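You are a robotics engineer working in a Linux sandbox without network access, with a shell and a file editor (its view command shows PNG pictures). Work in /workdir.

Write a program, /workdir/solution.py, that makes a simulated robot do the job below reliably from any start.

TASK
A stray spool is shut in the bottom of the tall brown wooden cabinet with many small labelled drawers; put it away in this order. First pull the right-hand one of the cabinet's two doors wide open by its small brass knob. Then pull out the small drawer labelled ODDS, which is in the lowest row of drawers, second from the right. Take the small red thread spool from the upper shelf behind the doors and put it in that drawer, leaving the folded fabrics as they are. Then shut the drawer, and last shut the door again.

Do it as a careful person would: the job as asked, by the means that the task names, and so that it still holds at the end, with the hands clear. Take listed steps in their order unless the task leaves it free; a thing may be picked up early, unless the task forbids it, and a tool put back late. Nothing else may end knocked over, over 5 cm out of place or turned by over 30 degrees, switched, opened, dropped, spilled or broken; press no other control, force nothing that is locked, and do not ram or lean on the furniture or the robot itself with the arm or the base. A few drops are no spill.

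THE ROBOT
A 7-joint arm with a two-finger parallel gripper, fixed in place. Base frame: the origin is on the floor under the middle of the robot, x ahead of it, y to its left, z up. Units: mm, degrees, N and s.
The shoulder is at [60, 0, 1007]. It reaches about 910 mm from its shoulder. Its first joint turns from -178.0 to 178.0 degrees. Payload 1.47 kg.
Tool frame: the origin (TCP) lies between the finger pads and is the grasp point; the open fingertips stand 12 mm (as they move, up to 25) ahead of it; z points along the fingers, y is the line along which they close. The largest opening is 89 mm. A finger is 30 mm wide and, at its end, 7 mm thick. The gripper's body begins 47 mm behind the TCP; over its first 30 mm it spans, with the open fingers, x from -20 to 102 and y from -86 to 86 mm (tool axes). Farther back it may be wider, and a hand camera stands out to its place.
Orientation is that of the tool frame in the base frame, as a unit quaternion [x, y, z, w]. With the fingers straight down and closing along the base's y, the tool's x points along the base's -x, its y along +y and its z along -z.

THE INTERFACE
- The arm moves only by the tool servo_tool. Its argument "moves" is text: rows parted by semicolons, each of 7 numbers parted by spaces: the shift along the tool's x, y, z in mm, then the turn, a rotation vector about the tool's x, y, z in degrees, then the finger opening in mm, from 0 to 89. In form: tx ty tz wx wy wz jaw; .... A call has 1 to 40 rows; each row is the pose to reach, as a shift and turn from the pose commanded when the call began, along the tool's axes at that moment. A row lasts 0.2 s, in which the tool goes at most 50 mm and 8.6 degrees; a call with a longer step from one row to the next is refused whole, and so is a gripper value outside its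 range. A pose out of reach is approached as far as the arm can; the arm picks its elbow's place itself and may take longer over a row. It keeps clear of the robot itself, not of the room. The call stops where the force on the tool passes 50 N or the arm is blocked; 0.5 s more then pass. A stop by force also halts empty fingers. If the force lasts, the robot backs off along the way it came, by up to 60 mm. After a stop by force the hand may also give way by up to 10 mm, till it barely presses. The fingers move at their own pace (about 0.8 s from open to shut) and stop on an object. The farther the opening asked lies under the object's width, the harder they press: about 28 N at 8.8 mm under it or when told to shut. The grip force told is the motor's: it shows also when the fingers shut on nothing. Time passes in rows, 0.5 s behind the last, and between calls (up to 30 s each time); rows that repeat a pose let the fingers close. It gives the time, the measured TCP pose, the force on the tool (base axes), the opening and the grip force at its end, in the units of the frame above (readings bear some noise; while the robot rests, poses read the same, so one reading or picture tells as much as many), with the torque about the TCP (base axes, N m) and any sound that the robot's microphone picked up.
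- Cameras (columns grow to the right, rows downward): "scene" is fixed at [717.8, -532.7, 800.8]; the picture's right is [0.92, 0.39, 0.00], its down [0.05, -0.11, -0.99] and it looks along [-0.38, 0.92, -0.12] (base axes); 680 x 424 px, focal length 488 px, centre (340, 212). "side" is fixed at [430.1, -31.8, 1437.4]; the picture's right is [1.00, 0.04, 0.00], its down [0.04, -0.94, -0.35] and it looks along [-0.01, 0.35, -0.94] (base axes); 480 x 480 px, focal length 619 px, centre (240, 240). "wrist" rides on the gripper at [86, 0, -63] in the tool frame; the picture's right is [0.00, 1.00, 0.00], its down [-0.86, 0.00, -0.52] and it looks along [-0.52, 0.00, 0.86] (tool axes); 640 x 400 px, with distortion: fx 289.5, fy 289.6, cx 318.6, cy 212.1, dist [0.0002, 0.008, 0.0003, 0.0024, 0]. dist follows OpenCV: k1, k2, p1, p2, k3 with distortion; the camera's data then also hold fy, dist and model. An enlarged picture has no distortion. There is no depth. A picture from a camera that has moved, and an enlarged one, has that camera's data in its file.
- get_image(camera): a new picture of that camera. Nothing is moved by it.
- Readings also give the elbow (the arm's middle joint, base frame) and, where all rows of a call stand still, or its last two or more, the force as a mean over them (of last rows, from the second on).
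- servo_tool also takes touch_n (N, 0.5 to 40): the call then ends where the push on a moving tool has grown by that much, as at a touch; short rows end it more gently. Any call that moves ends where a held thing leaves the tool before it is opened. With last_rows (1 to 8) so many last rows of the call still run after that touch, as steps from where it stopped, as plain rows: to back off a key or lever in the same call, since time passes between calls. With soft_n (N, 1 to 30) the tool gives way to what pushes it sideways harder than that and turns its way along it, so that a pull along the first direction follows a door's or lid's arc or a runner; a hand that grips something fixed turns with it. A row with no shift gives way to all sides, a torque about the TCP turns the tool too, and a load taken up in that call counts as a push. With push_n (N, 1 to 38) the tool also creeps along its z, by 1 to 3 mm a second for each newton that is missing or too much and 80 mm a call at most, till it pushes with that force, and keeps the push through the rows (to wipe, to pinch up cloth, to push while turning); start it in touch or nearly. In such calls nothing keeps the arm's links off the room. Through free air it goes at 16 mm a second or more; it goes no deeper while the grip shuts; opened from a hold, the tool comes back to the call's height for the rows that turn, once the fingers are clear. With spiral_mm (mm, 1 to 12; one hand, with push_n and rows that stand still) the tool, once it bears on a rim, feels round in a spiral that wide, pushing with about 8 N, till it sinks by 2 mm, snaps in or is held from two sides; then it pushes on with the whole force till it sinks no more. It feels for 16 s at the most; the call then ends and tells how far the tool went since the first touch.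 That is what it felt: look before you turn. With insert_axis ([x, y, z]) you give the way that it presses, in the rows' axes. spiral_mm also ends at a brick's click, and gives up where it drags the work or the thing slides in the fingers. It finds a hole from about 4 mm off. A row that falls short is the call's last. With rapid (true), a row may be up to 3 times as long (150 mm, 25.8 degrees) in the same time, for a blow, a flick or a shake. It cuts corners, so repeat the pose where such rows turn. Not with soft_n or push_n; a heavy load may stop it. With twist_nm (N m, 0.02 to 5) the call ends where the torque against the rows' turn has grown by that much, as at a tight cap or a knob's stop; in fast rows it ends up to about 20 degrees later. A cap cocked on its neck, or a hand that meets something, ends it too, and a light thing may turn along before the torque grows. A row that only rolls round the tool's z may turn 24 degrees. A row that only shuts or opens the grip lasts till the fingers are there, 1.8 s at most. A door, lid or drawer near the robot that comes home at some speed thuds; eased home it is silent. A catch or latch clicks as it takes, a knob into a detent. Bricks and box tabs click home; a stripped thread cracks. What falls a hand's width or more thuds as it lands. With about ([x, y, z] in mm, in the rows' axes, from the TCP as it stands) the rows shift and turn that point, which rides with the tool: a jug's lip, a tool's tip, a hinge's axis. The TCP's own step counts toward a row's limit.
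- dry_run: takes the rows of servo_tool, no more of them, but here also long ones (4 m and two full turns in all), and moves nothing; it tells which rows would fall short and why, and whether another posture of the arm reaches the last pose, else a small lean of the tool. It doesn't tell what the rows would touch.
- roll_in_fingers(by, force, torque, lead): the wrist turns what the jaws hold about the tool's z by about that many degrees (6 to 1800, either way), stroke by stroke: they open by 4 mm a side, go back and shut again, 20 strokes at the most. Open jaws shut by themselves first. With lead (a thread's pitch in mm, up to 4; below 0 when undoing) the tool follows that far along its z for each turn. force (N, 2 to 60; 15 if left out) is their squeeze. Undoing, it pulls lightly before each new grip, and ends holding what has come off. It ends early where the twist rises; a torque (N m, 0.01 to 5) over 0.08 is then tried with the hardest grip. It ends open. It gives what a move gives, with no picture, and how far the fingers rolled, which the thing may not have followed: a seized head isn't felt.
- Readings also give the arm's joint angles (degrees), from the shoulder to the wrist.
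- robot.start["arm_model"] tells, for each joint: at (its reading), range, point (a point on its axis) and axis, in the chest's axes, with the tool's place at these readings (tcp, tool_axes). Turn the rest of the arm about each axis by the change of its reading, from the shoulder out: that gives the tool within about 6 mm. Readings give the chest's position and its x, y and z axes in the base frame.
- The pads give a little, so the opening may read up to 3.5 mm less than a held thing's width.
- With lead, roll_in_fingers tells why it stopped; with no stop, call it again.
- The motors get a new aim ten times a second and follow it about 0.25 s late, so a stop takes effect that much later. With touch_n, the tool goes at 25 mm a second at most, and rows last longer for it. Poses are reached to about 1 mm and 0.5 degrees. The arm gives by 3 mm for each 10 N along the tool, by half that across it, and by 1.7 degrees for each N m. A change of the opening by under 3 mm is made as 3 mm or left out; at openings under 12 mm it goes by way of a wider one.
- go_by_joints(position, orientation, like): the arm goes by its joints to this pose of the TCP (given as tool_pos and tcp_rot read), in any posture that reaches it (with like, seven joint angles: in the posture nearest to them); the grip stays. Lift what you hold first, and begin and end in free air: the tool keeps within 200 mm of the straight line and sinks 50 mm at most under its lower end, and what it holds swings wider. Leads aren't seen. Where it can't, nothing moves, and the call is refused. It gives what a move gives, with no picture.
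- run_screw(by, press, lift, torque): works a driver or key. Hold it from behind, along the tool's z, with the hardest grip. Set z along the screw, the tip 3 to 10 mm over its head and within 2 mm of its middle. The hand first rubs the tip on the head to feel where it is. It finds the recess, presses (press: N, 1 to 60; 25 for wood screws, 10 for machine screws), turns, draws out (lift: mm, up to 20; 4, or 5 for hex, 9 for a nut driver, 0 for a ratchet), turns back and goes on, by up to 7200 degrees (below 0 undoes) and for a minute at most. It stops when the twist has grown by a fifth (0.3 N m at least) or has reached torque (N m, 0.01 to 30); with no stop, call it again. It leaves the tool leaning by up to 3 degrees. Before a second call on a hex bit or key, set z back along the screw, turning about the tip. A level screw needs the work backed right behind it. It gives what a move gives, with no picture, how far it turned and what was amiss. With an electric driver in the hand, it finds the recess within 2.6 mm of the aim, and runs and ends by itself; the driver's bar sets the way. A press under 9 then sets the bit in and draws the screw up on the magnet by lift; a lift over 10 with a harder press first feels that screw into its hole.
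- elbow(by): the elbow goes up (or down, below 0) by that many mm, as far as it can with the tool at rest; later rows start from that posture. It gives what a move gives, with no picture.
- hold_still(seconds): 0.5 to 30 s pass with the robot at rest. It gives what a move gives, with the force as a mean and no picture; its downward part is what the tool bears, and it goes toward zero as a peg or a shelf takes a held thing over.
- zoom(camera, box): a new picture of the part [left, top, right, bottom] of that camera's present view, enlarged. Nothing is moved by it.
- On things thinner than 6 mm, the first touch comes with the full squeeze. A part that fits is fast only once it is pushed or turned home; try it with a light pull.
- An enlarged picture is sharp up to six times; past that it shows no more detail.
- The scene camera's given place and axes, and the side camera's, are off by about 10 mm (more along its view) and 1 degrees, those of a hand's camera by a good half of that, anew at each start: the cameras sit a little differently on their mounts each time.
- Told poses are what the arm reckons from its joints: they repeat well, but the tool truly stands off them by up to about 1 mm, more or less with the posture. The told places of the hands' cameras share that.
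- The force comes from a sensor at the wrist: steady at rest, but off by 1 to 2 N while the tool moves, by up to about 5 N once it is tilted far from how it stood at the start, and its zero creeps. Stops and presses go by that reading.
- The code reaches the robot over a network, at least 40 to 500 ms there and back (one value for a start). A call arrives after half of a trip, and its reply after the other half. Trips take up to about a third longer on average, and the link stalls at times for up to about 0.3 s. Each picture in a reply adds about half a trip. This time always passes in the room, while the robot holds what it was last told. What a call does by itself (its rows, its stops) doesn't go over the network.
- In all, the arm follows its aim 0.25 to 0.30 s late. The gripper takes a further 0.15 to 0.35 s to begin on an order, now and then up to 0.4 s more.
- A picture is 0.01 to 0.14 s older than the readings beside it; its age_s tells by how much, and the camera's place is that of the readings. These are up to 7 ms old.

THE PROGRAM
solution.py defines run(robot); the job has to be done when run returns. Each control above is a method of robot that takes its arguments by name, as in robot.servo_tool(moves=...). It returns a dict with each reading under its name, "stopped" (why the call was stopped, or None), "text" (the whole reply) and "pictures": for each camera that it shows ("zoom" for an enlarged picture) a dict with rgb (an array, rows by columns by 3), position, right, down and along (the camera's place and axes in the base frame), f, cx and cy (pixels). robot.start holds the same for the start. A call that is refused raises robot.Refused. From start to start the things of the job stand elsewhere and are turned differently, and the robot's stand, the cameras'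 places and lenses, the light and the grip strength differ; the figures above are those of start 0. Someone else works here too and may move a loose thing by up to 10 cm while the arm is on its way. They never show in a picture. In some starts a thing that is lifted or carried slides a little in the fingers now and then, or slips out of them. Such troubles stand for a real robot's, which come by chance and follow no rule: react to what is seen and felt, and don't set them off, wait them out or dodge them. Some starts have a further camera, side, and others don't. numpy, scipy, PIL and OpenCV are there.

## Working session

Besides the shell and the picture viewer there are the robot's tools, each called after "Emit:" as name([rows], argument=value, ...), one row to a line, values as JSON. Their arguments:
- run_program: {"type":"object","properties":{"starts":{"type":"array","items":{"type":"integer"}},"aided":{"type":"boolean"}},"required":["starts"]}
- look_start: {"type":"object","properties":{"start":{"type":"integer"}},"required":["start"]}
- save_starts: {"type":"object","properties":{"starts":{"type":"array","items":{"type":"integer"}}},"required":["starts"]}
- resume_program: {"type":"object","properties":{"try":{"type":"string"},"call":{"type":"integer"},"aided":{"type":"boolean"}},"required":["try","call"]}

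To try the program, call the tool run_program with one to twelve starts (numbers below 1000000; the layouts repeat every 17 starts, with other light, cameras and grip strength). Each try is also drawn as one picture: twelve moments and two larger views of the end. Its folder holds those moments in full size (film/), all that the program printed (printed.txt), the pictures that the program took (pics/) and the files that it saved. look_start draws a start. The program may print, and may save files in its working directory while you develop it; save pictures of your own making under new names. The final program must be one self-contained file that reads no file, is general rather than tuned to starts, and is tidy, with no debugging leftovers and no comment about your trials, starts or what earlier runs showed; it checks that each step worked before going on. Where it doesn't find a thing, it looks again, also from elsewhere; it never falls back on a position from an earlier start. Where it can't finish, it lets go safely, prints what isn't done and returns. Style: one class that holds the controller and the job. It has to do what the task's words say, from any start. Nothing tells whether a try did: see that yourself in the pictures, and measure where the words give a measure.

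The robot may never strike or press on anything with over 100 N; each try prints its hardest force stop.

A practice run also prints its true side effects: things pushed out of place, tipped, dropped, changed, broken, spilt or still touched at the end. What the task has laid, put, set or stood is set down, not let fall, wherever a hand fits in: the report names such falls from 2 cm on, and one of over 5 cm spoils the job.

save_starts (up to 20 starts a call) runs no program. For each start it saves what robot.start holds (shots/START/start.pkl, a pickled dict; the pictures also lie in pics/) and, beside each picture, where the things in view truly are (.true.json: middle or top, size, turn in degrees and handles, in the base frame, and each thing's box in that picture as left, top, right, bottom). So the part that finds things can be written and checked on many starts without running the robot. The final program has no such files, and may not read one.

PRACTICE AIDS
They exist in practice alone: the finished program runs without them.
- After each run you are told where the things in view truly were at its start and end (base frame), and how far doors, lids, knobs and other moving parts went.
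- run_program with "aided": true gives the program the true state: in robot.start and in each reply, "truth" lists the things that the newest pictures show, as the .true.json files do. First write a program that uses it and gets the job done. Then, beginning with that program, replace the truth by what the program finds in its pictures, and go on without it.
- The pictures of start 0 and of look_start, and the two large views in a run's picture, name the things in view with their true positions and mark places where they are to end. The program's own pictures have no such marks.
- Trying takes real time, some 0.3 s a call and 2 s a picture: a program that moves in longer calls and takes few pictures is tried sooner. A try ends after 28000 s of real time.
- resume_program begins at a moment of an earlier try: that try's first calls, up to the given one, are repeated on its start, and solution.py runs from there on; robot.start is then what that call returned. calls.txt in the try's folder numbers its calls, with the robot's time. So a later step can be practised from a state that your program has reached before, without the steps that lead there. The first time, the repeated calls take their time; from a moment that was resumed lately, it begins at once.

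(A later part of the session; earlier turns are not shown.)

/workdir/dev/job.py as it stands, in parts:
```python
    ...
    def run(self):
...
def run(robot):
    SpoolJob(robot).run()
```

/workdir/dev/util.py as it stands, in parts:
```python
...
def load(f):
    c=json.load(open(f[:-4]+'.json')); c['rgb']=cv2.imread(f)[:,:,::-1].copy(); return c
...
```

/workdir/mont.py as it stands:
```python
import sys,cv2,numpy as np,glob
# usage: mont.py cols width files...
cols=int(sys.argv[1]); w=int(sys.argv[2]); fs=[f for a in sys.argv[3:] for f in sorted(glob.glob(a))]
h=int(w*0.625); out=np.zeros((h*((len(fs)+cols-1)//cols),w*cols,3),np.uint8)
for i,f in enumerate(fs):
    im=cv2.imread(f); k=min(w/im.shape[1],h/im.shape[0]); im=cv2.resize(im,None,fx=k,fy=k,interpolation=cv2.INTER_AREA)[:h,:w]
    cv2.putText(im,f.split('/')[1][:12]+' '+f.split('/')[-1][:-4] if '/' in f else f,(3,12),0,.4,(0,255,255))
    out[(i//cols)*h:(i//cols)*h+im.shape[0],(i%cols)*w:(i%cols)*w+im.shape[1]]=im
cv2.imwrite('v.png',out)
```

Emit:
run_program(starts=[349,350,351,352,353,354,355,356])

```text
start 349: the program ran to its end; ended at 241 s after 149 calls; force stops 0; side effects: none; picture: runs/034_start349/film.png
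truly, at the start (base frame, mm): button cabinet right door middle [674.0, 200.0, 381.0], turned to 0.0 degrees (shut 0.0, open 100.0); odds drawer middle [744.0, 230.0, 728.0], slid to 0.0 (shut 0.0, open 144.0); snaps drawer middle [744.0, 110.0, 898.0], slid to 0.0 (shut 0.0, open 144.0); tabs drawer middle [744.0, 110.0, 813.0], slid to 0.0 (shut 0.0, open 144.0); cream large button drawer middle [744.0, 110.0, 983.0], slid to 0.0 (shut 0.0, open 144.0); mends drawer middle [744.0, 110.0, 728.0], slid to 0.0 (shut 0.0, open 144.0); teal large button drawer middle [744.0, 110.0, 1068.0], slid to 0.0 (shut 0.0, open 144.0); thimbles drawer middle [744.0, 230.0, 898.0], slid to 0.0 (shut 0.0, open 144.0); tapes drawer middle [744.0, 230.0, 813.0], slid to 0.0 (shut 0.0, open 144.0); beige large button drawer middle [744.0, 230.0, 983.0], slid to 0.0 (shut 0.0, open 144.0); black large button drawer middle [744.0, 350.0, 898.0], slid to 0.0 (shut 0.0, open 144.0); chalk drawer middle [744.0, 350.0, 813.0], slid to 0.0 (shut 0.0, open 144.0); brown large button drawer middle [744.0, 350.0, 983.0], slid to 0.0 (shut 0.0, open 144.0); spares drawer middle [744.0, 350.0, 728.0], slid to 0.0 (shut 0.0, open 144.0)
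truly, at the end (base frame, mm): button cabinet right door middle [674.0, 200.0, 381.0], turned to 0.0 degrees (shut 0.0, open 100.0); odds drawer middle [744.0, 230.0, 728.0], slid to 0.0 (shut 0.0, open 144.0); chalk drawer middle [744.0, 350.0, 813.0], slid to 0.0 (shut 0.0, open 144.0); black large button drawer middle [744.0, 350.0, 898.0], slid to 0.0 (shut 0.0, open 144.0); tapes drawer middle [744.0, 230.0, 813.0], slid to 0.0 (shut 0.0, open 144.0); thimbles drawer middle [744.0, 230.0, 898.0], slid to 0.0 (shut 0.0, open 144.0); spares drawer middle [744.0, 350.0, 728.0], slid to 0.0 (shut 0.0, open 144.0); brown large button drawer middle [744.0, 350.0, 983.0], slid to 0.0 (shut 0.0, open 144.0); blanks drawer middle [744.0, 470.0, 813.0], slid to 0.0 (shut 0.0, open 144.0); grey large button drawer middle [744.0, 470.0, 898.0], slid to 0.0 (shut 0.0, open 144.0); beige large button drawer middle [744.0, 230.0, 983.0], slid to 0.0 (shut 0.0, open 144.0); spools drawer middle [744.0, 470.0, 728.0], slid to 0.0 (shut 0.0, open 144.0); purple large button drawer middle [744.0, 470.0, 983.0], slid to 0.0 (shut 0.0, open 144.0); tabs drawer middle [744.0, 110.0, 813.0], slid to 0.0 (shut 0.0, open 144.0); snaps drawer middle [744.0, 110.0, 898.0], slid to 0.0 (shut 0.0, open 144.0); mends drawer middle [744.0, 110.0, 728.0], slid to 0.0 (shut 0.0, open 144.0)
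truly, parts that move: button cabinet right door turns from 0 (shut) to 100 (open) degrees: 0 at the start, 0 to 95.2 on the way, 0 at the end; odds drawer slides from 0 (shut) to 144 (open) mm: 0 at the start, 0 to 137.8 on the way, 0 at the end; snaps drawer slides from 0 (shut) to 144 (open) mm: 0 at the start, 0 to 0 on the way, 0 at the end; tabs drawer slides from 0 (shut) to 144 (open) mm: 0 at the start, 0 to 0 on the way, 0 at the end; cream large button drawer slides from 0 (shut) to 144 (open) mm: 0 at the start, 0 to 0 on the way, 0 at the end; mends drawer slides from 0 (shut) to 144 (open) mm: 0 at the start, 0 to 0 on the way, 0 at the end; teal large button drawer slides from 0 (shut) to 144 (open) mm: 0 at the start, 0 to 0 on the way, 0 at the end; thimbles drawer slides from 0 (shut) to 144 (open) mm: 0 at the start, 0 to 0 on the way, 0 at the end
The spool is in the drawer ODDS; the drawer and the door are shut.

start 350: the program ran to its end; ended at 244 s after 175 calls; force stops 0; side effects: none; picture: runs/034_start350/film.png
truly, at the start (base frame, mm): button cabinet right door middle [583.0, 371.0, 381.0], turned to 0.0 degrees (shut 0.0, open 100.0); odds drawer middle [611.0, 442.0, 728.0], slid to 0.0 (shut 0.0, open 144.0); grey large button drawer middle [441.0, 611.0, 898.0], slid to 0.0 (shut 0.0, open 144.0); purple large button drawer middle [441.0, 611.0, 983.0], slid to 0.0 (shut 0.0, open 144.0); white large button drawer middle [356.0, 696.0, 898.0], slid to 0.0 (shut 0.0, open 144.0); blanks drawer middle [441.0, 611.0, 813.0], slid to 0.0 (shut 0.0, open 144.0); blue large button drawer middle [356.0, 696.0, 983.0], slid to 0.0 (shut 0.0, open 144.0); bobbins drawer middle [356.0, 696.0, 813.0],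 slid to 0.0 (shut 0.0, open 144.0); black large button drawer middle [526.0, 526.0, 898.0], slid to 0.0 (shut 0.0, open 144.0); orange large button drawer middle [441.0, 611.0, 1068.0], slid to 0.0 (shut 0.0, open 144.0); brown large button drawer middle [526.0, 526.0, 983.0], slid to 0.0 (shut 0.0, open 144.0)
truly, at the end (base frame, mm): button cabinet right door middle [583.0, 371.0, 381.0], turned to 0.0 degrees (shut 0.0, open 100.0); odds drawer middle [611.0, 442.0, 728.0], slid to 0.0 (shut 0.0, open 144.0); chalk drawer middle [526.0, 526.0, 813.0], slid to 0.0 (shut 0.0, open 144.0); black large button drawer middle [526.0, 526.0, 898.0], slid to 0.0 (shut 0.0, open 144.0); tapes drawer middle [611.0, 442.0, 813.0], slid to 0.0 (shut 0.0, open 144.0); thimbles drawer middle [611.0, 442.0, 898.0], slid to 0.0 (shut 0.0, open 144.0); spares drawer middle [526.0, 526.0, 728.0], slid to 0.0 (shut 0.0, open 144.0); brown large button drawer middle [526.0, 526.0, 983.0], slid to 0.0 (shut 0.0, open 144.0); blanks drawer middle [441.0, 611.0, 813.0], slid to 0.0 (shut 0.0, open 144.0); grey large button drawer middle [441.0, 611.0, 898.0], slid to 0.0 (shut 0.0, open 144.0); beige large button drawer middle [611.0, 442.0, 983.0], slid to 0.0 (shut 0.0, open 144.0); spools drawer middle [441.0, 611.0, 728.0], slid to 0.0 (shut 0.0, open 144.0); purple large button drawer middle [441.0, 611.0, 983.0], slid to 0.0 (shut 0.0, open 144.0); yellow large button drawer middle [526.0, 526.0, 1068.0], slid to 0.0 (shut 0.0, open 144.0); tabs drawer middle [696.0, 357.0, 813.0], slid to 0.0 (shut 0.0, open 144.0); snaps drawer middle [696.0, 357.0, 898.0], slid to 0.0 (shut 0.0, open 144.0)
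truly, parts that move: button cabinet right door turns from 0 (shut) to 100 (open) degrees: 0 at the start, 0 to 96 on the way, 0 at the end; odds drawer slides from 0 (shut) to 144 (open) mm: 0 at the start, 0 to 137.7 on the way, 0 at the end; grey large button drawer slides from 0 (shut) to 144 (open) mm: 0 at the start, 0 to 0 on the way, 0 at the end; purple large button drawer slides from 0 (shut) to 144 (open) mm: 0 at the start, 0 to 0 on the way, 0 at the end; white large button drawer slides from 0 (shut) to 144 (open) mm: 0 at the start, 0 to 0 on the way, 0 at the end; blanks drawer slides from 0 (shut) to 144 (open) mm: 0 at the start, 0 to 0 on the way, 0 at the end; blue large button drawer slides from 0 (shut) to 144 (open) mm: 0 at the start, 0 to 0 on the way, 0 at the end; bobbins drawer slides from 0 (shut) to 144 (open) mm: 0 at the start, 0 to 0 on the way, 0 at the end
The spool is in the drawer ODDS; the drawer and the door are shut.

start 351: the program ran to its end; ended at 218 s after 151 calls; force stops 0; side effects: none; picture: runs/034_start351/film.png
truly, at the start (base frame, mm): button cabinet right door middle [653.0, 300.0, 381.0], turned to 0.0 degrees (shut 0.0, open 100.0); odds drawer middle [682.0, 371.0, 728.0], slid to 0.0 (shut 0.0, open 144.0); cream large button drawer middle [767.0, 286.0, 983.0], slid to 0.0 (shut 0.0, open 144.0); snaps drawer middle [767.0, 286.0, 898.0], slid to 0.0 (shut 0.0, open 144.0); teal large button drawer middle [767.0, 286.0, 1068.0], slid to 0.0 (shut 0.0, open 144.0); beige large button drawer middle [682.0, 371.0, 983.0], slid to 0.0 (shut 0.0, open 144.0); thimbles drawer middle [682.0, 371.0, 898.0], slid to 0.0 (shut 0.0, open 144.0); tabs drawer middle [767.0, 286.0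, 813.0], slid to 0.0 (shut 0.0, open 144.0); green large button drawer middle [682.0, 371.0, 1068.0], slid to 0.0 (shut 0.0, open 144.0); tapes drawer middle [682.0, 371.0, 813.0], slid to 0.0 (shut 0.0, open 144.0); mends drawer middle [767.0, 286.0, 728.0], slid to 0.0 (shut 0.0, open 144.0); brown large button drawer middle [597.0, 456.0, 983.0], slid to 0.0 (shut 0.0, open 144.0); black large button drawer middle [597.0, 456.0, 898.0], slid to 0.0 (shut 0.0, open 144.0); yellow large button drawer middle [597.0, 456.0, 1068.0], slid to 0.0 (shut 0.0, open 144.0); chalk drawer middle [597.0, 456.0, 813.0], slid to 0.0 (shut 0.0, open 144.0)
truly, at the end (base frame, mm): button cabinet right door middle [653.0, 300.0, 381.0], turned to 0.0 degrees (shut 0.0, open 100.0); odds drawer middle [682.0, 371.0, 728.0], slid to 0.0 (shut 0.0, open 144.0); chalk drawer middle [597.0, 456.0, 813.0], slid to 0.0 (shut 0.0, open 144.0); black large button drawer middle [597.0, 456.0, 898.0], slid to 0.0 (shut 0.0, open 144.0); tapes drawer middle [682.0, 371.0, 813.0], slid to 0.0 (shut 0.0, open 144.0); thimbles drawer middle [682.0, 371.0, 898.0], slid to 0.0 (shut 0.0, open 144.0); spares drawer middle [597.0, 456.0, 728.0], slid to 0.0 (shut 0.0, open 144.0); brown large button drawer middle [597.0, 456.0, 983.0], slid to 0.0 (shut 0.0, open 144.0); blanks drawer middle [512.0, 541.0, 813.0], slid to 0.0 (shut 0.0, open 144.0); grey large button drawer middle [512.0, 541.0, 898.0], slid to 0.0 (shut 0.0, open 144.0); beige large button drawer middle [682.0, 371.0, 983.0], slid to 0.0 (shut 0.0, open 144.0); spools drawer middle [512.0, 541.0, 728.0], slid to 0.0 (shut 0.0, open 144.0); purple large button drawer middle [512.0, 541.0, 983.0], slid to 0.0 (shut 0.0, open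 144.0); yellow large button drawer middle [597.0, 456.0, 1068.0], slid to 0.0 (shut 0.0, open 144.0); tabs drawer middle [767.0, 286.0, 813.0], slid to 0.0 (shut 0.0, open 144.0); snaps drawer middle [767.0, 286.0, 898.0], slid to 0.0 (shut 0.0, open 144.0)
truly, parts that move: button cabinet right door turns from 0 (shut) to 100 (open) degrees: 0 at the start, 0 to 95.7 on the way, 0 at the end; odds drawer slides from 0 (shut) to 144 (open) mm: 0 at the start, 0 to 137.8 on the way, 0 at the end; cream large button drawer slides from 0 (shut) to 144 (open) mm: 0 at the start, 0 to 0 on the way, 0 at the end; snaps drawer slides from 0 (shut) to 144 (open) mm: 0 at the start, 0 to 0 on the way, 0 at the end; teal large button drawer slides from 0 (shut) to 144 (open) mm: 0 at the start, 0 to 0 on the way, 0 at the end; beige large button drawer slides from 0 (shut) to 144 (open) mm: 0 at the start, 0 to 0 on the way, 0 at the end; thimbles drawer slides from 0 (shut) to 144 (open) mm: 0 at the start, 0 to 0 on the way, 0 at the end; tabs drawer slides from 0 (shut) to 144 (open) mm: 0 at the start, 0 to 0 on the way, 0 at the end
The spool is in the drawer ODDS; the drawer and the door are shut.

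start 352: the program ran to its end; ended at 232 s after 155 calls; force stops 0; side effects: none; picture: runs/034_start352/film.png
truly, at the start (base frame, mm): button cabinet right door middle [547.0, 406.0, 381.0], turned to 0.0 degrees (shut 0.0, open 100.0); odds drawer middle [576.0, 477.0, 728.0], slid to 0.0 (shut 0.0, open 144.0); black large button drawer middle [491.0, 562.0, 898.0], slid to 0.0 (shut 0.0, open 144.0); brown large button drawer middle [491.0, 562.0, 983.0], slid to 0.0 (shut 0.0, open 144.0); grey large button drawer middle [406.0, 647.0, 898.0], slid to 0.0 (shut 0.0, open 144.0); purple large button drawer middle [406.0, 647.0, 983.0], slid to 0.0 (shut 0.0, open 144.0); chalk drawer middle [491.0, 562.0, 813.0], slid to 0.0 (shut 0.0, open 144.0); yellow large button drawer middle [491.0, 562.0, 1068.0], slid to 0.0 (shut 0.0, open 144.0); thimbles drawer middle [576.0, 477.0, 898.0], slid to 0.0 (shut 0.0, open 144.0); beige large button drawer middle [576.0, 477.0, 983.0], slid to 0.0 (shut 0.0, open 144.0); blanks drawer middle [406.0, 647.0, 813.0], slid to 0.0 (shut 0.0, open 144.0); orange large button drawer middle [406.0, 647.0, 1068.0], slid to 0.0 (shut 0.0, open 144.0); tapes drawer middle [576.0, 477.0, 813.0], slid to 0.0 (shut 0.0, open 144.0); green large button drawer middle [576.0, 477.0, 1068.0], slid to 0.0 (shut 0.0, open 144.0); spares drawer middle [491.0, 562.0, 728.0], slid to 0.0 (shut 0.0, open 144.0); grey small button drawer middle [491.0, 562.0, 1153.0], slid to 0.0 (shut 0.0, open 144.0)
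truly, at the end (base frame, mm): button cabinet right door middle [547.0, 406.0, 381.0], turned to 0.0 degrees (shut 0.0, open 100.0); odds drawer middle [576.0, 477.0, 728.0], slid to 0.0 (shut 0.0, open 144.0); chalk drawer middle [491.0, 562.0, 813.0], slid to 0.0 (shut 0.0, open 144.0); black large button drawer middle [491.0, 562.0, 898.0], slid to 0.0 (shut 0.0, open 144.0); tapes drawer middle [576.0, 477.0, 813.0], slid to 0.0 (shut 0.0, open 144.0); thimbles drawer middle [576.0, 477.0, 898.0], slid to 0.0 (shut 0.0, open 144.0); spares drawer middle [491.0, 562.0, 728.0], slid to 0.0 (shut 0.0, open 144.0); brown large button drawer middle [491.0, 562.0, 983.0], slid to 0.0 (shut 0.0, open 144.0); blanks drawer middle [406.0, 647.0, 813.0], slid to 0.0 (shut 0.0, open 144.0); grey large button drawer middle [406.0, 647.0, 898.0], slid to 0.0 (shut 0.0, open 144.0); beige large button drawer middle [576.0, 477.0, 983.0], slid to 0.0 (shut 0.0, open 144.0); spools drawer middle [406.0, 647.0, 728.0], slid to 0.0 (shut 0.0, open 144.0); purple large button drawer middle [406.0, 647.0, 983.0], slid to 0.0 (shut 0.0, open 144.0); yellow large button drawer middle [491.0, 562.0, 1068.0], slid to 0.0 (shut 0.0, open 144.0); tabs drawer middle [660.0, 392.0, 813.0], slid to 0.0 (shut 0.0, open 144.0); snaps drawer middle [660.0, 392.0, 898.0], slid to 0.0 (shut 0.0, open 144.0)
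truly, parts that move: button cabinet right door turns from 0 (shut) to 100 (open) degrees: 0 at the start, 0 to 95.5 on the way, 0 at the end; odds drawer slides from 0 (shut) to 144 (open) mm: 0 at the start, 0 to 137.8 on the way, 0 at the end; black large button drawer slides from 0 (shut) to 144 (open) mm: 0 at the start, 0 to 0 on the way, 0 at the end; brown large button drawer slides from 0 (shut) to 144 (open) mm: 0 at the start, 0 to 0 on the way, 0 at the end; grey large button drawer slides from 0 (shut) to 144 (open) mm: 0 at the start, 0 to 0 on the way, 0 at the end; purple large button drawer slides from 0 (shut) to 144 (open) mm: 0 at the start, 0 to 0 on the way, 0 at the end; chalk drawer slides from 0 (shut) to 144 (open) mm: 0 at the start, 0 to 0 on the way, 0 at the end; yellow large button drawer slides from 0 (shut) to 144 (open) mm: 0 at the start, 0 to 0 on the way, 0 at the end
The spool is in the drawer ODDS; the drawer and the door are shut.

start 353: the program ran to its end; ended at 273 s after 199 calls; force stops 0; side effects: none; picture: runs/034_start353/film.png
truly, at the start (base frame, mm): button cabinet right door middle [624.0, -200.0, 381.0], turned to 0.0 degrees (shut 0.0, open 100.0); odds drawer middle [694.0, -170.0, 728.0], slid to 0.0 (shut 0.0, open 144.0); thimbles drawer middle [694.0, -170.0, 898.0], slid to 0.0 (shut 0.0, open 144.0); beige large button drawer middle [694.0, -170.0, 983.0], slid to 0.0 (shut 0.0, open 144.0); black large button drawer middle [694.0, -50.0, 898.0], slid to 0.0 (shut 0.0, open 144.0); tapes drawer middle [694.0, -170.0, 813.0], slid to 0.0 (shut 0.0, open 144.0); brown large button drawer middle [694.0, -50.0, 983.0], slid to 0.0 (shut 0.0, open 144.0); chalk drawer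 middle [694.0, -50.0, 813.0], slid to 0.0 (shut 0.0, open 144.0); snaps drawer middle [694.0, -290.0, 898.0], slid to 0.0 (shut 0.0, open 144.0); green large button drawer middle [694.0, -170.0, 1068.0], slid to 0.0 (shut 0.0, open 144.0); cream large button drawer middle [694.0, -290.0, 983.0], slid to 0.0 (shut 0.0, open 144.0); tabs drawer middle [694.0, -290.0, 813.0], slid to 0.0 (shut 0.0, open 144.0); yellow large button drawer middle [694.0, -50.0, 1068.0], slid to 0.0 (shut 0.0, open 144.0); spares drawer middle [694.0, -50.0, 728.0], slid to 0.0 (shut 0.0, open 144.0); grey large button drawer middle [694.0, 70.0, 898.0], slid to 0.0 (shut 0.0, open 144.0); purple large button drawer middle [694.0, 70.0, 983.0], slid to 0.0 (shut 0.0, open 144.0)
truly, at the end (base frame, mm): button cabinet right door middle [624.0, -200.0, 381.0], turned to 0.0 degrees (shut 0.0, open 100.0); odds drawer middle [694.0, -170.0, 728.0], slid to -0.0 (shut 0.0, open 144.0); chalk drawer middle [694.0, -50.0, 813.0], slid to 0.0 (shut 0.0, open 144.0); black large button drawer middle [694.0, -50.0, 898.0], slid to 0.0 (shut 0.0, open 144.0); tapes drawer middle [694.0, -170.0, 813.0], slid to 0.0 (shut 0.0, open 144.0); thimbles drawer middle [694.0, -170.0, 898.0], slid to 0.0 (shut 0.0, open 144.0); spares drawer middle [694.0, -50.0, 728.0], slid to 0.0 (shut 0.0, open 144.0); brown large button drawer middle [694.0, -50.0, 983.0], slid to 0.0 (shut 0.0, open 144.0); blanks drawer middle [694.0, 70.0, 813.0], slid to 0.0 (shut 0.0, open 144.0); grey large button drawer middle [694.0, 70.0, 898.0], slid to 0.0 (shut 0.0, open 144.0); beige large button drawer middle [694.0, -170.0, 983.0], slid to 0.0 (shut 0.0, open 144.0); spools drawer middle [694.0, 70.0, 728.0], slid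 to 0.0 (shut 0.0, open 144.0); purple large button drawer middle [694.0, 70.0, 983.0], slid to 0.0 (shut 0.0, open 144.0); yellow large button drawer middle [694.0, -50.0, 1068.0], slid to 0.0 (shut 0.0, open 144.0); tabs drawer middle [694.0, -290.0, 813.0], slid to 0.0 (shut 0.0, open 144.0); snaps drawer middle [694.0, -290.0, 898.0], slid to 0.0 (shut 0.0, open 144.0)
truly, parts that move: button cabinet right door turns from 0 (shut) to 100 (open) degrees: 0 at the start, 0 to 95.2 on the way, 0 at the end; odds drawer slides from 0 (shut) to 144 (open) mm: 0 at the start, 0 to 138.3 on the way, -0 at the end; thimbles drawer slides from 0 (shut) to 144 (open) mm: 0 at the start, 0 to 0 on the way, 0 at the end; beige large button drawer slides from 0 (shut) to 144 (open) mm: 0 at the start, 0 to 0 on the way, 0 at the end; black large button drawer slides from 0 (shut) to 144 (open) mm: 0 at the start, 0 to 0 on the way, 0 at the end; tapes drawer slides from 0 (shut) to 144 (open) mm: 0 at the start, 0 to 0 on the way, 0 at the end; brown large button drawer slides from 0 (shut) to 144 (open) mm: 0 at the start, 0 to 0 on the way, 0 at the end; chalk drawer slides from 0 (shut) to 144 (open) mm: 0 at the start, 0 to 0 on the way, 0 at the end
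The spool is in the drawer ODDS; the drawer and the door are shut.

start 354: the program ran to its end; ended at 229 s after 166 calls; force stops 0; side effects: none; picture: runs/034_start354/film.png
truly, at the start (base frame, mm): button cabinet right door middle [618.0, 335.0, 381.0], turned to 0.0 degrees (shut 0.0, open 100.0); odds drawer middle [646.0, 406.0, 728.0], slid to 0.0 (shut 0.0, open 144.0); grey large button drawer middle [476.0, 576.0, 898.0], slid to 0.0 (shut 0.0, open 144.0); white large button drawer middle [392.0, 661.0, 898.0], slid to 0.0 (shut 0.0, open 144.0); purple large button drawer middle [476.0, 576.0, 983.0], slid to 0.0 (shut 0.0, open 144.0); blue large button drawer middle [392.0, 661.0, 983.0], slid to 0.0 (shut 0.0, open 144.0); blanks drawer middle [476.0, 576.0, 813.0], slid to 0.0 (shut 0.0, open 144.0); bobbins drawer middle [392.0, 661.0, 813.0], slid to 0.0 (shut 0.0, open 144.0); orange large button drawer middle [476.0, 576.0, 1068.0], slid to 0.0 (shut 0.0, open 144.0); pink large button drawer middle [392.0, 661.0, 1068.0], slid to 0.0 (shut 0.0, open 144.0); black large button drawer middle [561.0, 491.0, 898.0], slid to 0.0 (shut 0.0, open 144.0); brown large button drawer middle [561.0, 491.0, 983.0], slid to 0.0 (shut 0.0, open 144.0); spools drawer middle [476.0, 576.0, 728.0], slid to 0.0 (shut 0.0, open 144.0); floss drawer middle [392.0, 661.0, 728.0], slid to 0.0 (shut 0.0, open 144.0); chalk drawer middle [561.0, 491.0, 813.0], slid to 0.0 (shut 0.0, open 144.0); yellow large button drawer middle [561.0, 491.0, 1068.0], slid to 0.0 (shut 0.0, open 144.0)
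truly, at the end (base frame, mm): button cabinet right door middle [618.0, 335.0, 381.0], turned to -0.0 degrees (shut 0.0, open 100.0); odds drawer middle [646.0, 406.0, 728.0], slid to -0.0 (shut 0.0, open 144.0); chalk drawer middle [561.0, 491.0, 813.0], slid to 0.0 (shut 0.0, open 144.0); black large button drawer middle [561.0, 491.0, 898.0], slid to 0.0 (shut 0.0, open 144.0); tapes drawer middle [646.0, 406.0, 813.0], slid to 0.0 (shut 0.0, open 144.0); thimbles drawer middle [646.0, 406.0, 898.0], slid to 0.0 (shut 0.0, open 144.0); spares drawer middle [561.0, 491.0, 728.0], slid to 0.0 (shut 0.0, open 144.0); brown large button drawer middle [561.0, 491.0, 983.0], slid to 0.0 (shut 0.0, open 144.0); blanks drawer middle [476.0, 576.0, 813.0], slid to 0.0 (shut 0.0, open 144.0); grey large button drawer middle [476.0, 576.0, 898.0], slid to 0.0 (shut 0.0, open 144.0); beige large button drawer middle [646.0, 406.0, 983.0], slid to 0.0 (shut 0.0, open 144.0); spools drawer middle [476.0, 576.0, 728.0], slid to 0.0 (shut 0.0, open 144.0); purple large button drawer middle [476.0, 576.0, 983.0], slid to 0.0 (shut 0.0, open 144.0); yellow large button drawer middle [561.0, 491.0, 1068.0], slid to 0.0 (shut 0.0, open 144.0); tabs drawer middle [731.0, 321.0, 813.0], slid to 0.0 (shut 0.0, open 144.0); snaps drawer middle [731.0, 321.0, 898.0], slid to 0.0 (shut 0.0, open 144.0)
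truly, parts that move: button cabinet right door turns from 0 (shut) to 100 (open) degrees: 0 at the start, 0 to 95.2 on the way, -0 at the end; odds drawer slides from 0 (shut) to 144 (open) mm: 0 at the start, 0 to 138 on the way, -0 at the end; grey large button drawer slides from 0 (shut) to 144 (open) mm: 0 at the start, 0 to 0 on the way, 0 at the end; white large button drawer slides from 0 (shut) to 144 (open) mm: 0 at the start, 0 to 0 on the way, 0 at the end; purple large button drawer slides from 0 (shut) to 144 (open) mm: 0 at the start, 0 to 0 on the way, 0 at the end; blue large button drawer slides from 0 (shut) to 144 (open) mm: 0 at the start, 0 to 0 on the way, 0 at the end; blanks drawer slides from 0 (shut) to 144 (open) mm: 0 at the start, 0 to 0 on the way, 0 at the end; bobbins drawer slides from 0 (shut) to 144 (open) mm: 0 at the start, 0 to 0 on the way, 0 at the end
The spool is in the drawer ODDS; the drawer and the door are shut.

start 355: the program ran to its end; ended at 236 s after 155 calls; force stops 0; side effects: none; picture: runs/034_start355/film.png
truly, at the start (base frame, mm): button cabinet right door middle [547.0, 406.0, 381.0], turned to 0.0 degrees (shut 0.0, open 100.0); odds drawer middle [576.0, 477.0, 728.0], slid to 0.0 (shut 0.0, open 144.0); white large button drawer middle [321.0, 731.0, 898.0], slid to 0.0 (shut 0.0, open 144.0); bobbins drawer middle [321.0, 731.0, 813.0], slid to 0.0 (shut 0.0, open 144.0); grey large button drawer middle [406.0, 647.0, 898.0], slid to 0.0 (shut 0.0, open 144.0); blanks drawer middle [406.0, 647.0, 813.0], slid to 0.0 (shut 0.0, open 144.0); blue large button drawer middle [321.0, 731.0, 983.0], slid to 0.0 (shut 0.0, open 144.0); purple large button drawer middle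 [406.0, 647.0, 983.0], slid to 0.0 (shut 0.0, open 144.0); floss drawer middle [321.0, 731.0, 728.0], slid to 0.0 (shut 0.0, open 144.0); spools drawer middle [406.0, 647.0, 728.0], slid to 0.0 (shut 0.0, open 144.0); pink large button drawer middle [321.0, 731.0, 1068.0], slid to 0.0 (shut 0.0, open 144.0); black large button drawer middle [491.0, 562.0, 898.0], slid to 0.0 (shut 0.0, open 144.0); chalk drawer middle [491.0, 562.0, 813.0], slid to 0.0 (shut 0.0, open 144.0); orange large button drawer middle [406.0, 647.0, 1068.0], slid to 0.0 (shut 0.0, open 144.0); brown large button drawer middle [491.0, 562.0, 983.0], slid to 0.0 (shut 0.0, open 144.0); spares drawer middle [491.0, 562.0, 728.0], slid to 0.0 (shut 0.0, open 144.0)
truly, at the end (base frame, mm): button cabinet right door middle [547.0, 406.0, 381.0], turned to 0.0 degrees (shut 0.0, open 100.0); odds drawer middle [576.0, 477.0, 728.0], slid to -0.0 (shut 0.0, open 144.0); chalk drawer middle [491.0, 562.0, 813.0], slid to 0.0 (shut 0.0, open 144.0); black large button drawer middle [491.0, 562.0, 898.0], slid to 0.0 (shut 0.0, open 144.0); tapes drawer middle [576.0, 477.0, 813.0], slid to 0.0 (shut 0.0, open 144.0); thimbles drawer middle [576.0, 477.0, 898.0], slid to 0.0 (shut 0.0, open 144.0); spares drawer middle [491.0, 562.0, 728.0], slid to 0.0 (shut 0.0, open 144.0); brown large button drawer middle [491.0, 562.0, 983.0], slid to 0.0 (shut 0.0, open 144.0); blanks drawer middle [406.0, 647.0, 813.0], slid to 0.0 (shut 0.0, open 144.0); grey large button drawer middle [406.0, 647.0, 898.0], slid to 0.0 (shut 0.0, open 144.0); beige large button drawer middle [576.0, 477.0, 983.0], slid to 0.0 (shut 0.0, open 144.0); spools drawer middle [406.0, 647.0, 728.0], slid to 0.0 (shut 0.0, open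 144.0); purple large button drawer middle [406.0, 647.0, 983.0], slid to 0.0 (shut 0.0, open 144.0); yellow large button drawer middle [491.0, 562.0, 1068.0], slid to 0.0 (shut 0.0, open 144.0); tabs drawer middle [660.0, 392.0, 813.0], slid to 0.0 (shut 0.0, open 144.0); snaps drawer middle [660.0, 392.0, 898.0], slid to 0.0 (shut 0.0, open 144.0)
truly, parts that move: button cabinet right door turns from 0 (shut) to 100 (open) degrees: 0 at the start, 0 to 94.9 on the way, 0 at the end; odds drawer slides from 0 (shut) to 144 (open) mm: 0 at the start, 0 to 138.2 on the way, -0 at the end; white large button drawer slides from 0 (shut) to 144 (open) mm: 0 at the start, 0 to 0 on the way, 0 at the end; bobbins drawer slides from 0 (shut) to 144 (open) mm: 0 at the start, 0 to 0 on the way, 0 at the end; grey large button drawer slides from 0 (shut) to 144 (open) mm: 0 at the start, 0 to 0 on the way, 0 at the end; blanks drawer slides from 0 (shut) to 144 (open) mm: 0 at the start, 0 to 0 on the way, 0 at the end; blue large button drawer slides from 0 (shut) to 144 (open) mm: 0 at the start, 0 to 0 on the way, 0 at the end; purple large button drawer slides from 0 (shut) to 144 (open) mm: 0 at the start, 0 to 0 on the way, 0 at the end
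The spool is in the drawer ODDS; the drawer and the door are shut.

start 356: the program ran to its end; ended at 244 s after 155 calls; force stops 0; side effects: none; picture: runs/034_start356/film.png
truly, at the start (base frame, mm): button cabinet right door middle [618.0, 335.0, 381.0], turned to 0.0 degrees (shut 0.0, open 100.0); odds drawer middle [646.0, 406.0, 728.0], slid to 0.0 (shut 0.0, open 144.0); white large button drawer middle [392.0, 661.0, 898.0], slid to 0.0 (shut 0.0, open 144.0); blue large button drawer middle [392.0, 661.0, 983.0], slid to 0.0 (shut 0.0, open 144.0); bobbins drawer middle [392.0, 661.0, 813.0], slid to 0.0 (shut 0.0, open 144.0); grey large button drawer middle [477.0, 576.0, 898.0], slid to 0.0 (shut 0.0, open 144.0); purple large button drawer middle [477.0, 576.0, 983.0], slid to 0.0 (shut 0.0, open 144.0); blanks drawer middle [477.0, 576.0, 813.0], slid to 0.0 (shut 0.0, open 144.0); pink large button drawer middle [392.0, 661.0, 1068.0], slid to 0.0 (shut 0.0, open 144.0); floss drawer middle [392.0, 661.0, 728.0], slid to 0.0 (shut 0.0, open 144.0); orange large button drawer middle [477.0, 576.0, 1068.0], slid to 0.0 (shut 0.0, open 144.0); spools drawer middle [477.0, 576.0, 728.0], slid to 0.0 (shut 0.0, open 144.0); black large button drawer middle [562.0, 491.0, 898.0], slid to 0.0 (shut 0.0, open 144.0); brown large button drawer middle [562.0, 491.0, 983.0], slid to 0.0 (shut 0.0, open 144.0); chalk drawer middle [562.0, 491.0, 813.0], slid to 0.0 (shut 0.0, open 144.0); yellow large button drawer middle [562.0, 491.0, 1068.0], slid to 0.0 (shut 0.0, open 144.0)
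truly, at the end (base frame, mm): button cabinet right door middle [618.0, 335.0, 381.0], turned to -0.0 degrees (shut 0.0, open 100.0); odds drawer middle [646.0, 406.0, 728.0], slid to 0.0 (shut 0.0, open 144.0); chalk drawer middle [562.0, 491.0, 813.0], slid to 0.0 (shut 0.0, open 144.0); black large button drawer middle [562.0, 491.0, 898.0], slid to 0.0 (shut 0.0, open 144.0); tapes drawer middle [646.0, 406.0, 813.0], slid to 0.0 (shut 0.0, open 144.0); thimbles drawer middle [646.0, 406.0, 898.0], slid to 0.0 (shut 0.0, open 144.0); spares drawer middle [562.0, 491.0, 728.0], slid to 0.0 (shut 0.0, open 144.0); brown large button drawer middle [562.0, 491.0, 983.0], slid to 0.0 (shut 0.0, open 144.0); blanks drawer middle [477.0, 576.0, 813.0], slid to 0.0 (shut 0.0, open 144.0); grey large button drawer middle [477.0, 576.0, 898.0], slid to 0.0 (shut 0.0, open 144.0); beige large button drawer middle [646.0, 406.0, 983.0], slid to 0.0 (shut 0.0, open 144.0); spools drawer middle [477.0, 576.0, 728.0], slid to 0.0 (shut 0.0, open 144.0); purple large button drawer middle [477.0, 576.0, 983.0], slid to 0.0 (shut 0.0, open 144.0); yellow large button drawer middle [562.0, 491.0, 1068.0], slid to 0.0 (shut 0.0, open 144.0); tabs drawer middle [731.0, 321.0, 813.0], slid to 0.0 (shut 0.0, open 144.0); snaps drawer middle [731.0, 321.0, 898.0], slid to 0.0 (shut 0.0, open 144.0)
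truly, parts that move: button cabinet right door turns from 0 (shut) to 100 (open) degrees: 0 at the start, 0 to 95.8 on the way, -0 at the end; odds drawer slides from 0 (shut) to 144 (open) mm: 0 at the start, 0 to 138.4 on the way, 0 at the end; white large button drawer slides from 0 (shut) to 144 (open) mm: 0 at the start, 0 to 0 on the way, 0 at the end; blue large button drawer slides from 0 (shut) to 144 (open) mm: 0 at the start, 0 to 0 on the way, 0 at the end; bobbins drawer slides from 0 (shut) to 144 (open) mm: 0 at the start, 0 to 0 on the way, 0 at the end; grey large button drawer slides from 0 (shut) to 144 (open) mm: 0 at the start, 0 to 0 on the way, 0 at the end; purple large button drawer slides from 0 (shut) to 144 (open) mm: 0 at the start, 0 to 0 on the way, 0 at the end; blanks drawer slides from 0 (shut) to 144 (open) mm: 0 at the start, 0 to 0 on the way, 0 at the end
The spool is in the drawer ODDS; the drawer and the door are shut.
```

```bash
cd /workdir; python - <<'EOF'
import glob,json,subprocess
out=[]
for d in sorted(glob.glob('runs/03[34]_start*')):
    F=sorted(glob.glob(d+'/pics/*_wrist.json')); Z=[json.load(open(f))['position'][2] for f in F]
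    last=max(i for i,z in enumerate(Z) if z<470)
    out.append(F[last+1][:-5]+'.png')
    C=[l.split() for l in open(d+'/calls.txt') if l[0].isdigit()]
    img=[i for i,c in enumerate(C) if c[3]=='get_image']
    a,b=img[last-1],img[last]
    seq=' '.join('%s%.1f'%(C[i][3][0],float(C[i][1])-float(C[i-1][1])) for i in range(a+1,b))
    print(d[5:],'low pics',sum(z<470 for z in Z),'|',seq)
subprocess.run(['python','mont.py','5','330']+out)
EOF
```

```text
033_start340 low pics 6 | s2.1 s1.9 s1.6 s1.9 s7.3 s2.0 s5.5 s2.2 s2.7 g1.8 g2.0 g1.5 g2.0 g1.1 g1.2 g1.3 g1.2 g2.1 g1.2 s2.4
033_start341 low pics 13 | s2.4 s2.4 s1.8 s2.3 s7.7 s1.6 s2.9 s2.0 g2.0 g1.6 g1.6 g1.5 g1.5 g2.3 g1.5 g1.6 g1.7 s2.7
033_start342 low pics 6 | s1.9 s1.8 s1.4 s1.8 s7.3 s1.8 s5.3 s2.2 s2.6 g1.7 g1.1 g1.0 g1.1 g1.1 g1.1 g1.1 g1.0 g1.1 s1.4
033_start343 low pics 6 | s2.2 s2.1 s1.7 s2.1 s7.0 s2.1 s5.4 s2.3 s3.0 g2.0 g1.3 g1.4 g1.4 g1.4 g1.3 g1.3 g1.5 g1.3 g1.3 s1.9
033_start344 low pics 6 | s1.7 s2.0 s1.4 s1.9 s6.7 s1.9 s5.1 s2.0 s2.7 g1.2 g1.0 g1.1 g1.1 s1.4
033_start345 low pics 8 | s2.2 s2.1 s1.7 s2.1 s6.7 s2.1 s5.6 s2.5 s2.9 g2.1 g1.3 g1.4 g1.3 g1.5 g1.3 g1.6 s1.8
033_start346 low pics 6 | s2.6 s1.8 s1.5 s1.8 s6.5 s1.8 s5.2 s2.1 s2.6 g1.3 g1.1 s1.2
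033_start347 low pics 6 | s2.0 s1.9 s1.5 s1.9 s6.9 s1.9 s5.5 s2.1 s2.7 g1.8 g1.2 g1.3 g1.2 g1.2 g1.2 g1.3 g1.2 g1.2 s1.4
033_start348 low pics 6 | s1.9 s1.9 s1.4 s1.9 s7.7 s1.8 s5.2 s2.4 s2.6 g1.2 g1.1 s1.3
034_start349 low pics 6 | s2.2 s2.0 s1.6 s2.0 s7.0 s2.0 s5.5 s2.4 s2.8 g1.5 g1.2 s1.7
034_start350 low pics 6 | s1.6 s1.8 s1.5 s1.8 s7.6 s1.8 s5.2 s2.2 s2.6 g2.1 g1.2 g1.2 g1.1 g1.0 g1.0 g1.1 g1.2 s1.6
034_start351 low pics 6 | s1.8 s1.6 s1.4 s1.9 s8.5 s1.8 s5.4 s2.2 s2.6 g1.4 g1.1 g1.0 g1.1 g1.2 s1.4
034_start352 low pics 6 | s2.0 s1.9 s1.5 s1.9 s7.3 s1.9 s5.5 s2.1 s2.7 g1.9 g1.1 g1.3 g1.2 g1.1 g1.1 g1.2 g1.1 s1.5
034_start353 low pics 6 | s1.6 s1.8 s1.4 s1.8 s7.5 s1.8 s5.0 s2.0 s2.6 g1.8 g1.1 g1.0 g1.2 g1.1 g1.1 g1.1 g1.1 s1.8
034_start354 low pics 7 | s1.6 s1.8 s1.4 s1.8 s7.2 s1.8 s4.8 s2.0 s2.6 g1.2 g1.1 g1.0 s1.4
034_start355 low pics 6 | s1.8 s1.9 s1.6 s1.9 s7.5 s1.5 s2.6 s2.1 g2.0 g1.1 g1.8 g1.2 g1.3 g1.2 g1.2 g1.2 s1.5
034_start356 low pics 6 | s2.1 s2.0 s1.5 s2.0 s7.2 s2.0 s5.3 s2.1 s2.9 g2.2 g1.2 g2.0 g1.4 g2.0 g1.2 g1.2 g1.2 g1.3 s1.6
```

View /workdir/v.png

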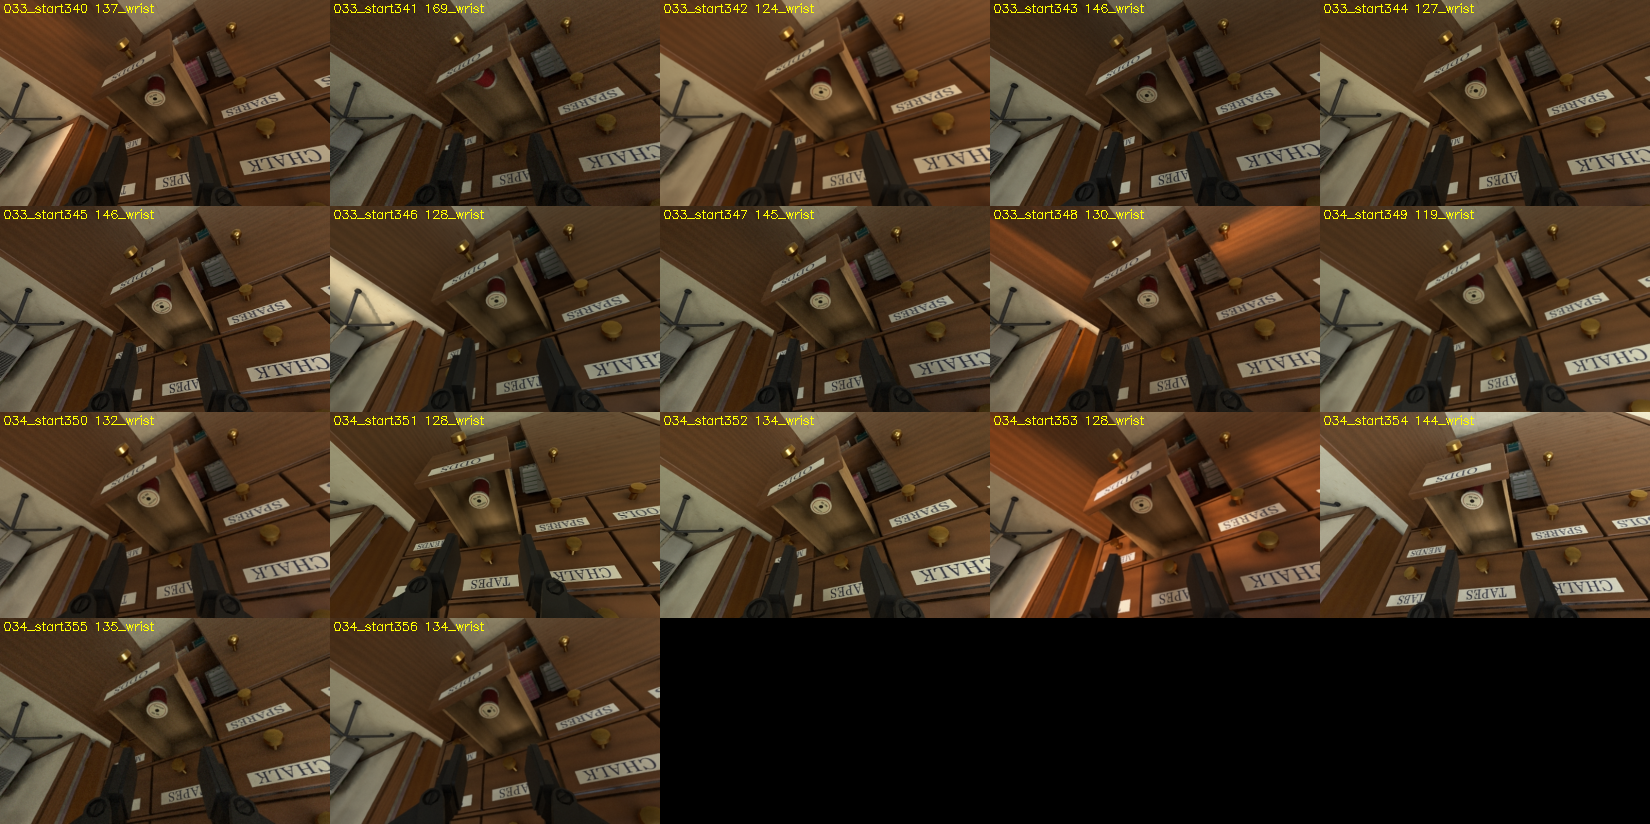

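```bash
cd /workdir && awk '$1 ~ /^[0-9]/ {printf "%s", substr($4,1,1)=="s"?"s":($4=="get_image"?"I":"j")} END {print ""}' runs/034_start353/calls.txt runs/034_start352/calls.txt; md5sum solution.py runs/034_start356/solution.py; grep -nE "^\s*#|print\(|open\(|import " solution.py | cut -c1-150; grep -ciE "trial|earlier|debug|start [0-9]|truth" solution.py
```

```text
sjjjjIjjjjjIjjjjjjjIjjjjjjjIsssssssssssIjjjjjjjIsssssssIjjjjjIjjjjjjjjjjjjjIsIsIsIsIsIsssssssssjjjjjjjjsIjjjjjjjIsssssssssIjjjjjjjjIsssssssssssssIjjjjjjjIjjjjjjIssssssssIjjjjjIjjjjjjIssssssssIjjjjjjIsjjjjjjIjjjjIjjjjjjjIjjjjjjjjjjjjjjjjIsssssssssssIjjjjjjjjjjIsssssssIjjjjjjjIjjjIsIsIsIsIsIsssssssssjjjjjjjjsIjjjjjjjIsssssssssIjjjjjjjjIsssssssssssssIjjjI
3a601ddc0c5a049331c8422f3f3e3403  solution.py
3a601ddc0c5a049331c8422f3f3e3403  runs/034_start356/solution.py
7:from collections import namedtuple
8:from contextlib import suppress
9:from itertools import product
11:import cv2
12:import numpy as np
13:from scipy.ndimage import map_coordinates
14:from scipy.optimize import least_squares
15:from scipy.spatial.transform import Rotation
17:# The cabinet's build, in its own frame.
32:# How far the door and the drawer are opened, a little short of their stops.
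36:# The finger openings that mean a hold on a knob; each part's whole way and the slack allowed on it.
41:# The spool's size, the finger openings that mean a hold on it, and the least score of a sighting.
47:# Holds on the spool: the height aimed at over its middle, and how far past that the fingertips go.
50:# The finger openings to approach with, in turn, each with the offsets along the spool to aim at.
53:# How far past the spool's middle the fingertips must get to carry it, and to draw it nearer for a new grip.
57:# The fourth joint's reading with the arm stretched out, and the most that a joint turns in one joint move.
61:# Obstacles as boxes (low corner, high corner).
74:# The arm as balls (link, x, y, z from the shoulder with all joints at zero, radius).
82:# The gripper's body and camera as balls (x, y, z in the tool frame, radius).
199:    # ------------------------------------------------------------ kinematics
277:    # -------------------------------------------------------------- planning
367:    # ---------------------------------------------------------------- moving
458:    # ---------------------------------------------------------------- seeing
700:    # --------------------------------------------------------------- the job
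1014:                print("The spool stays in the fingers, as there is no safe place within reach.")
1036:                print(f"Stopped, as {reason}. Not done: {'; '.join(name for name, _ in steps[number:])}.")
1040:        print("The spool is in the drawer ODDS; the drawer and the door are shut.")
0
```

View /workdir/runs/034_start353/film.png

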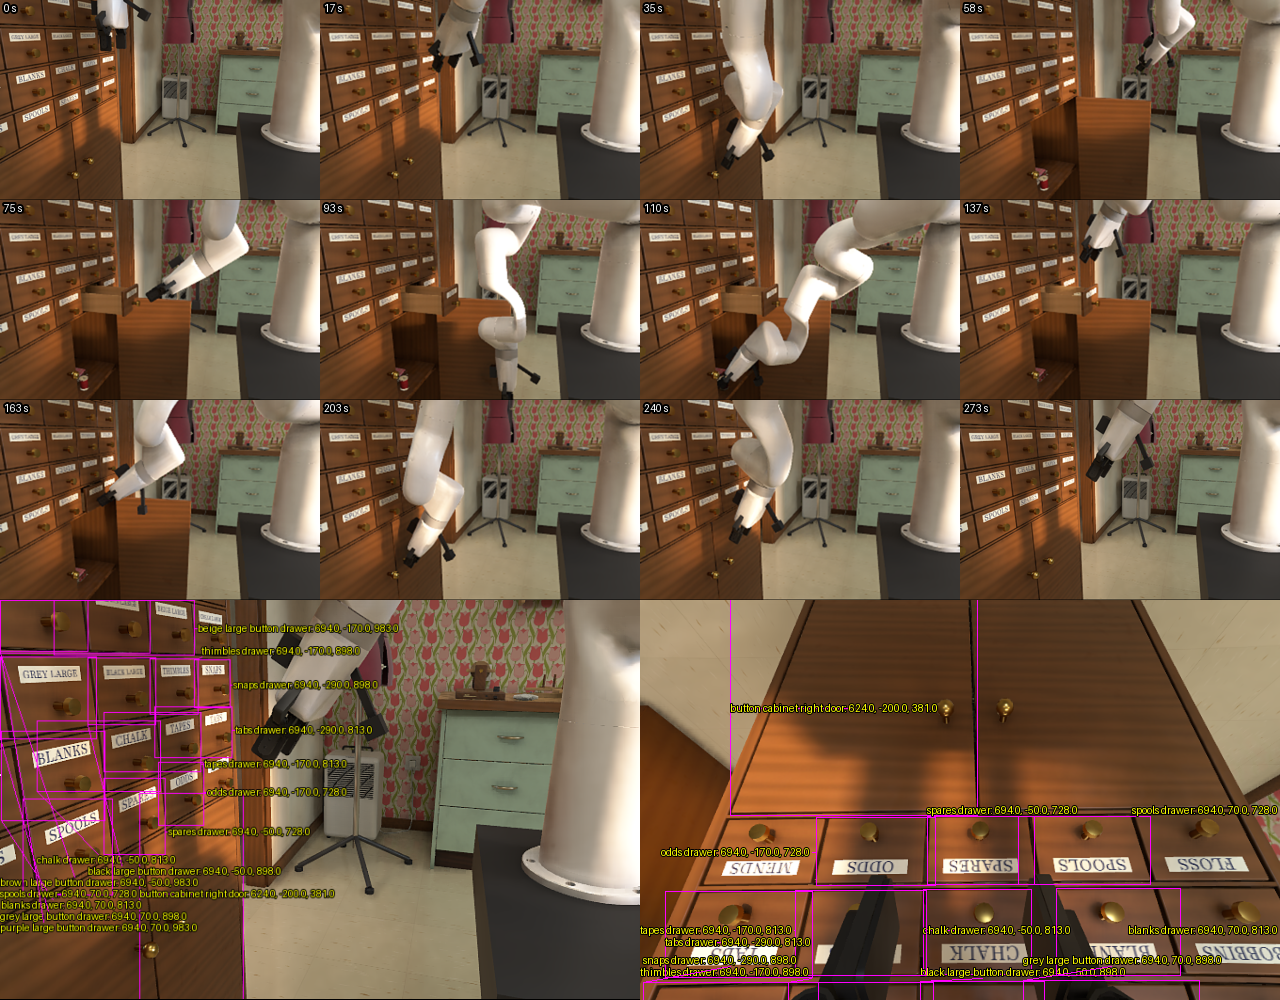

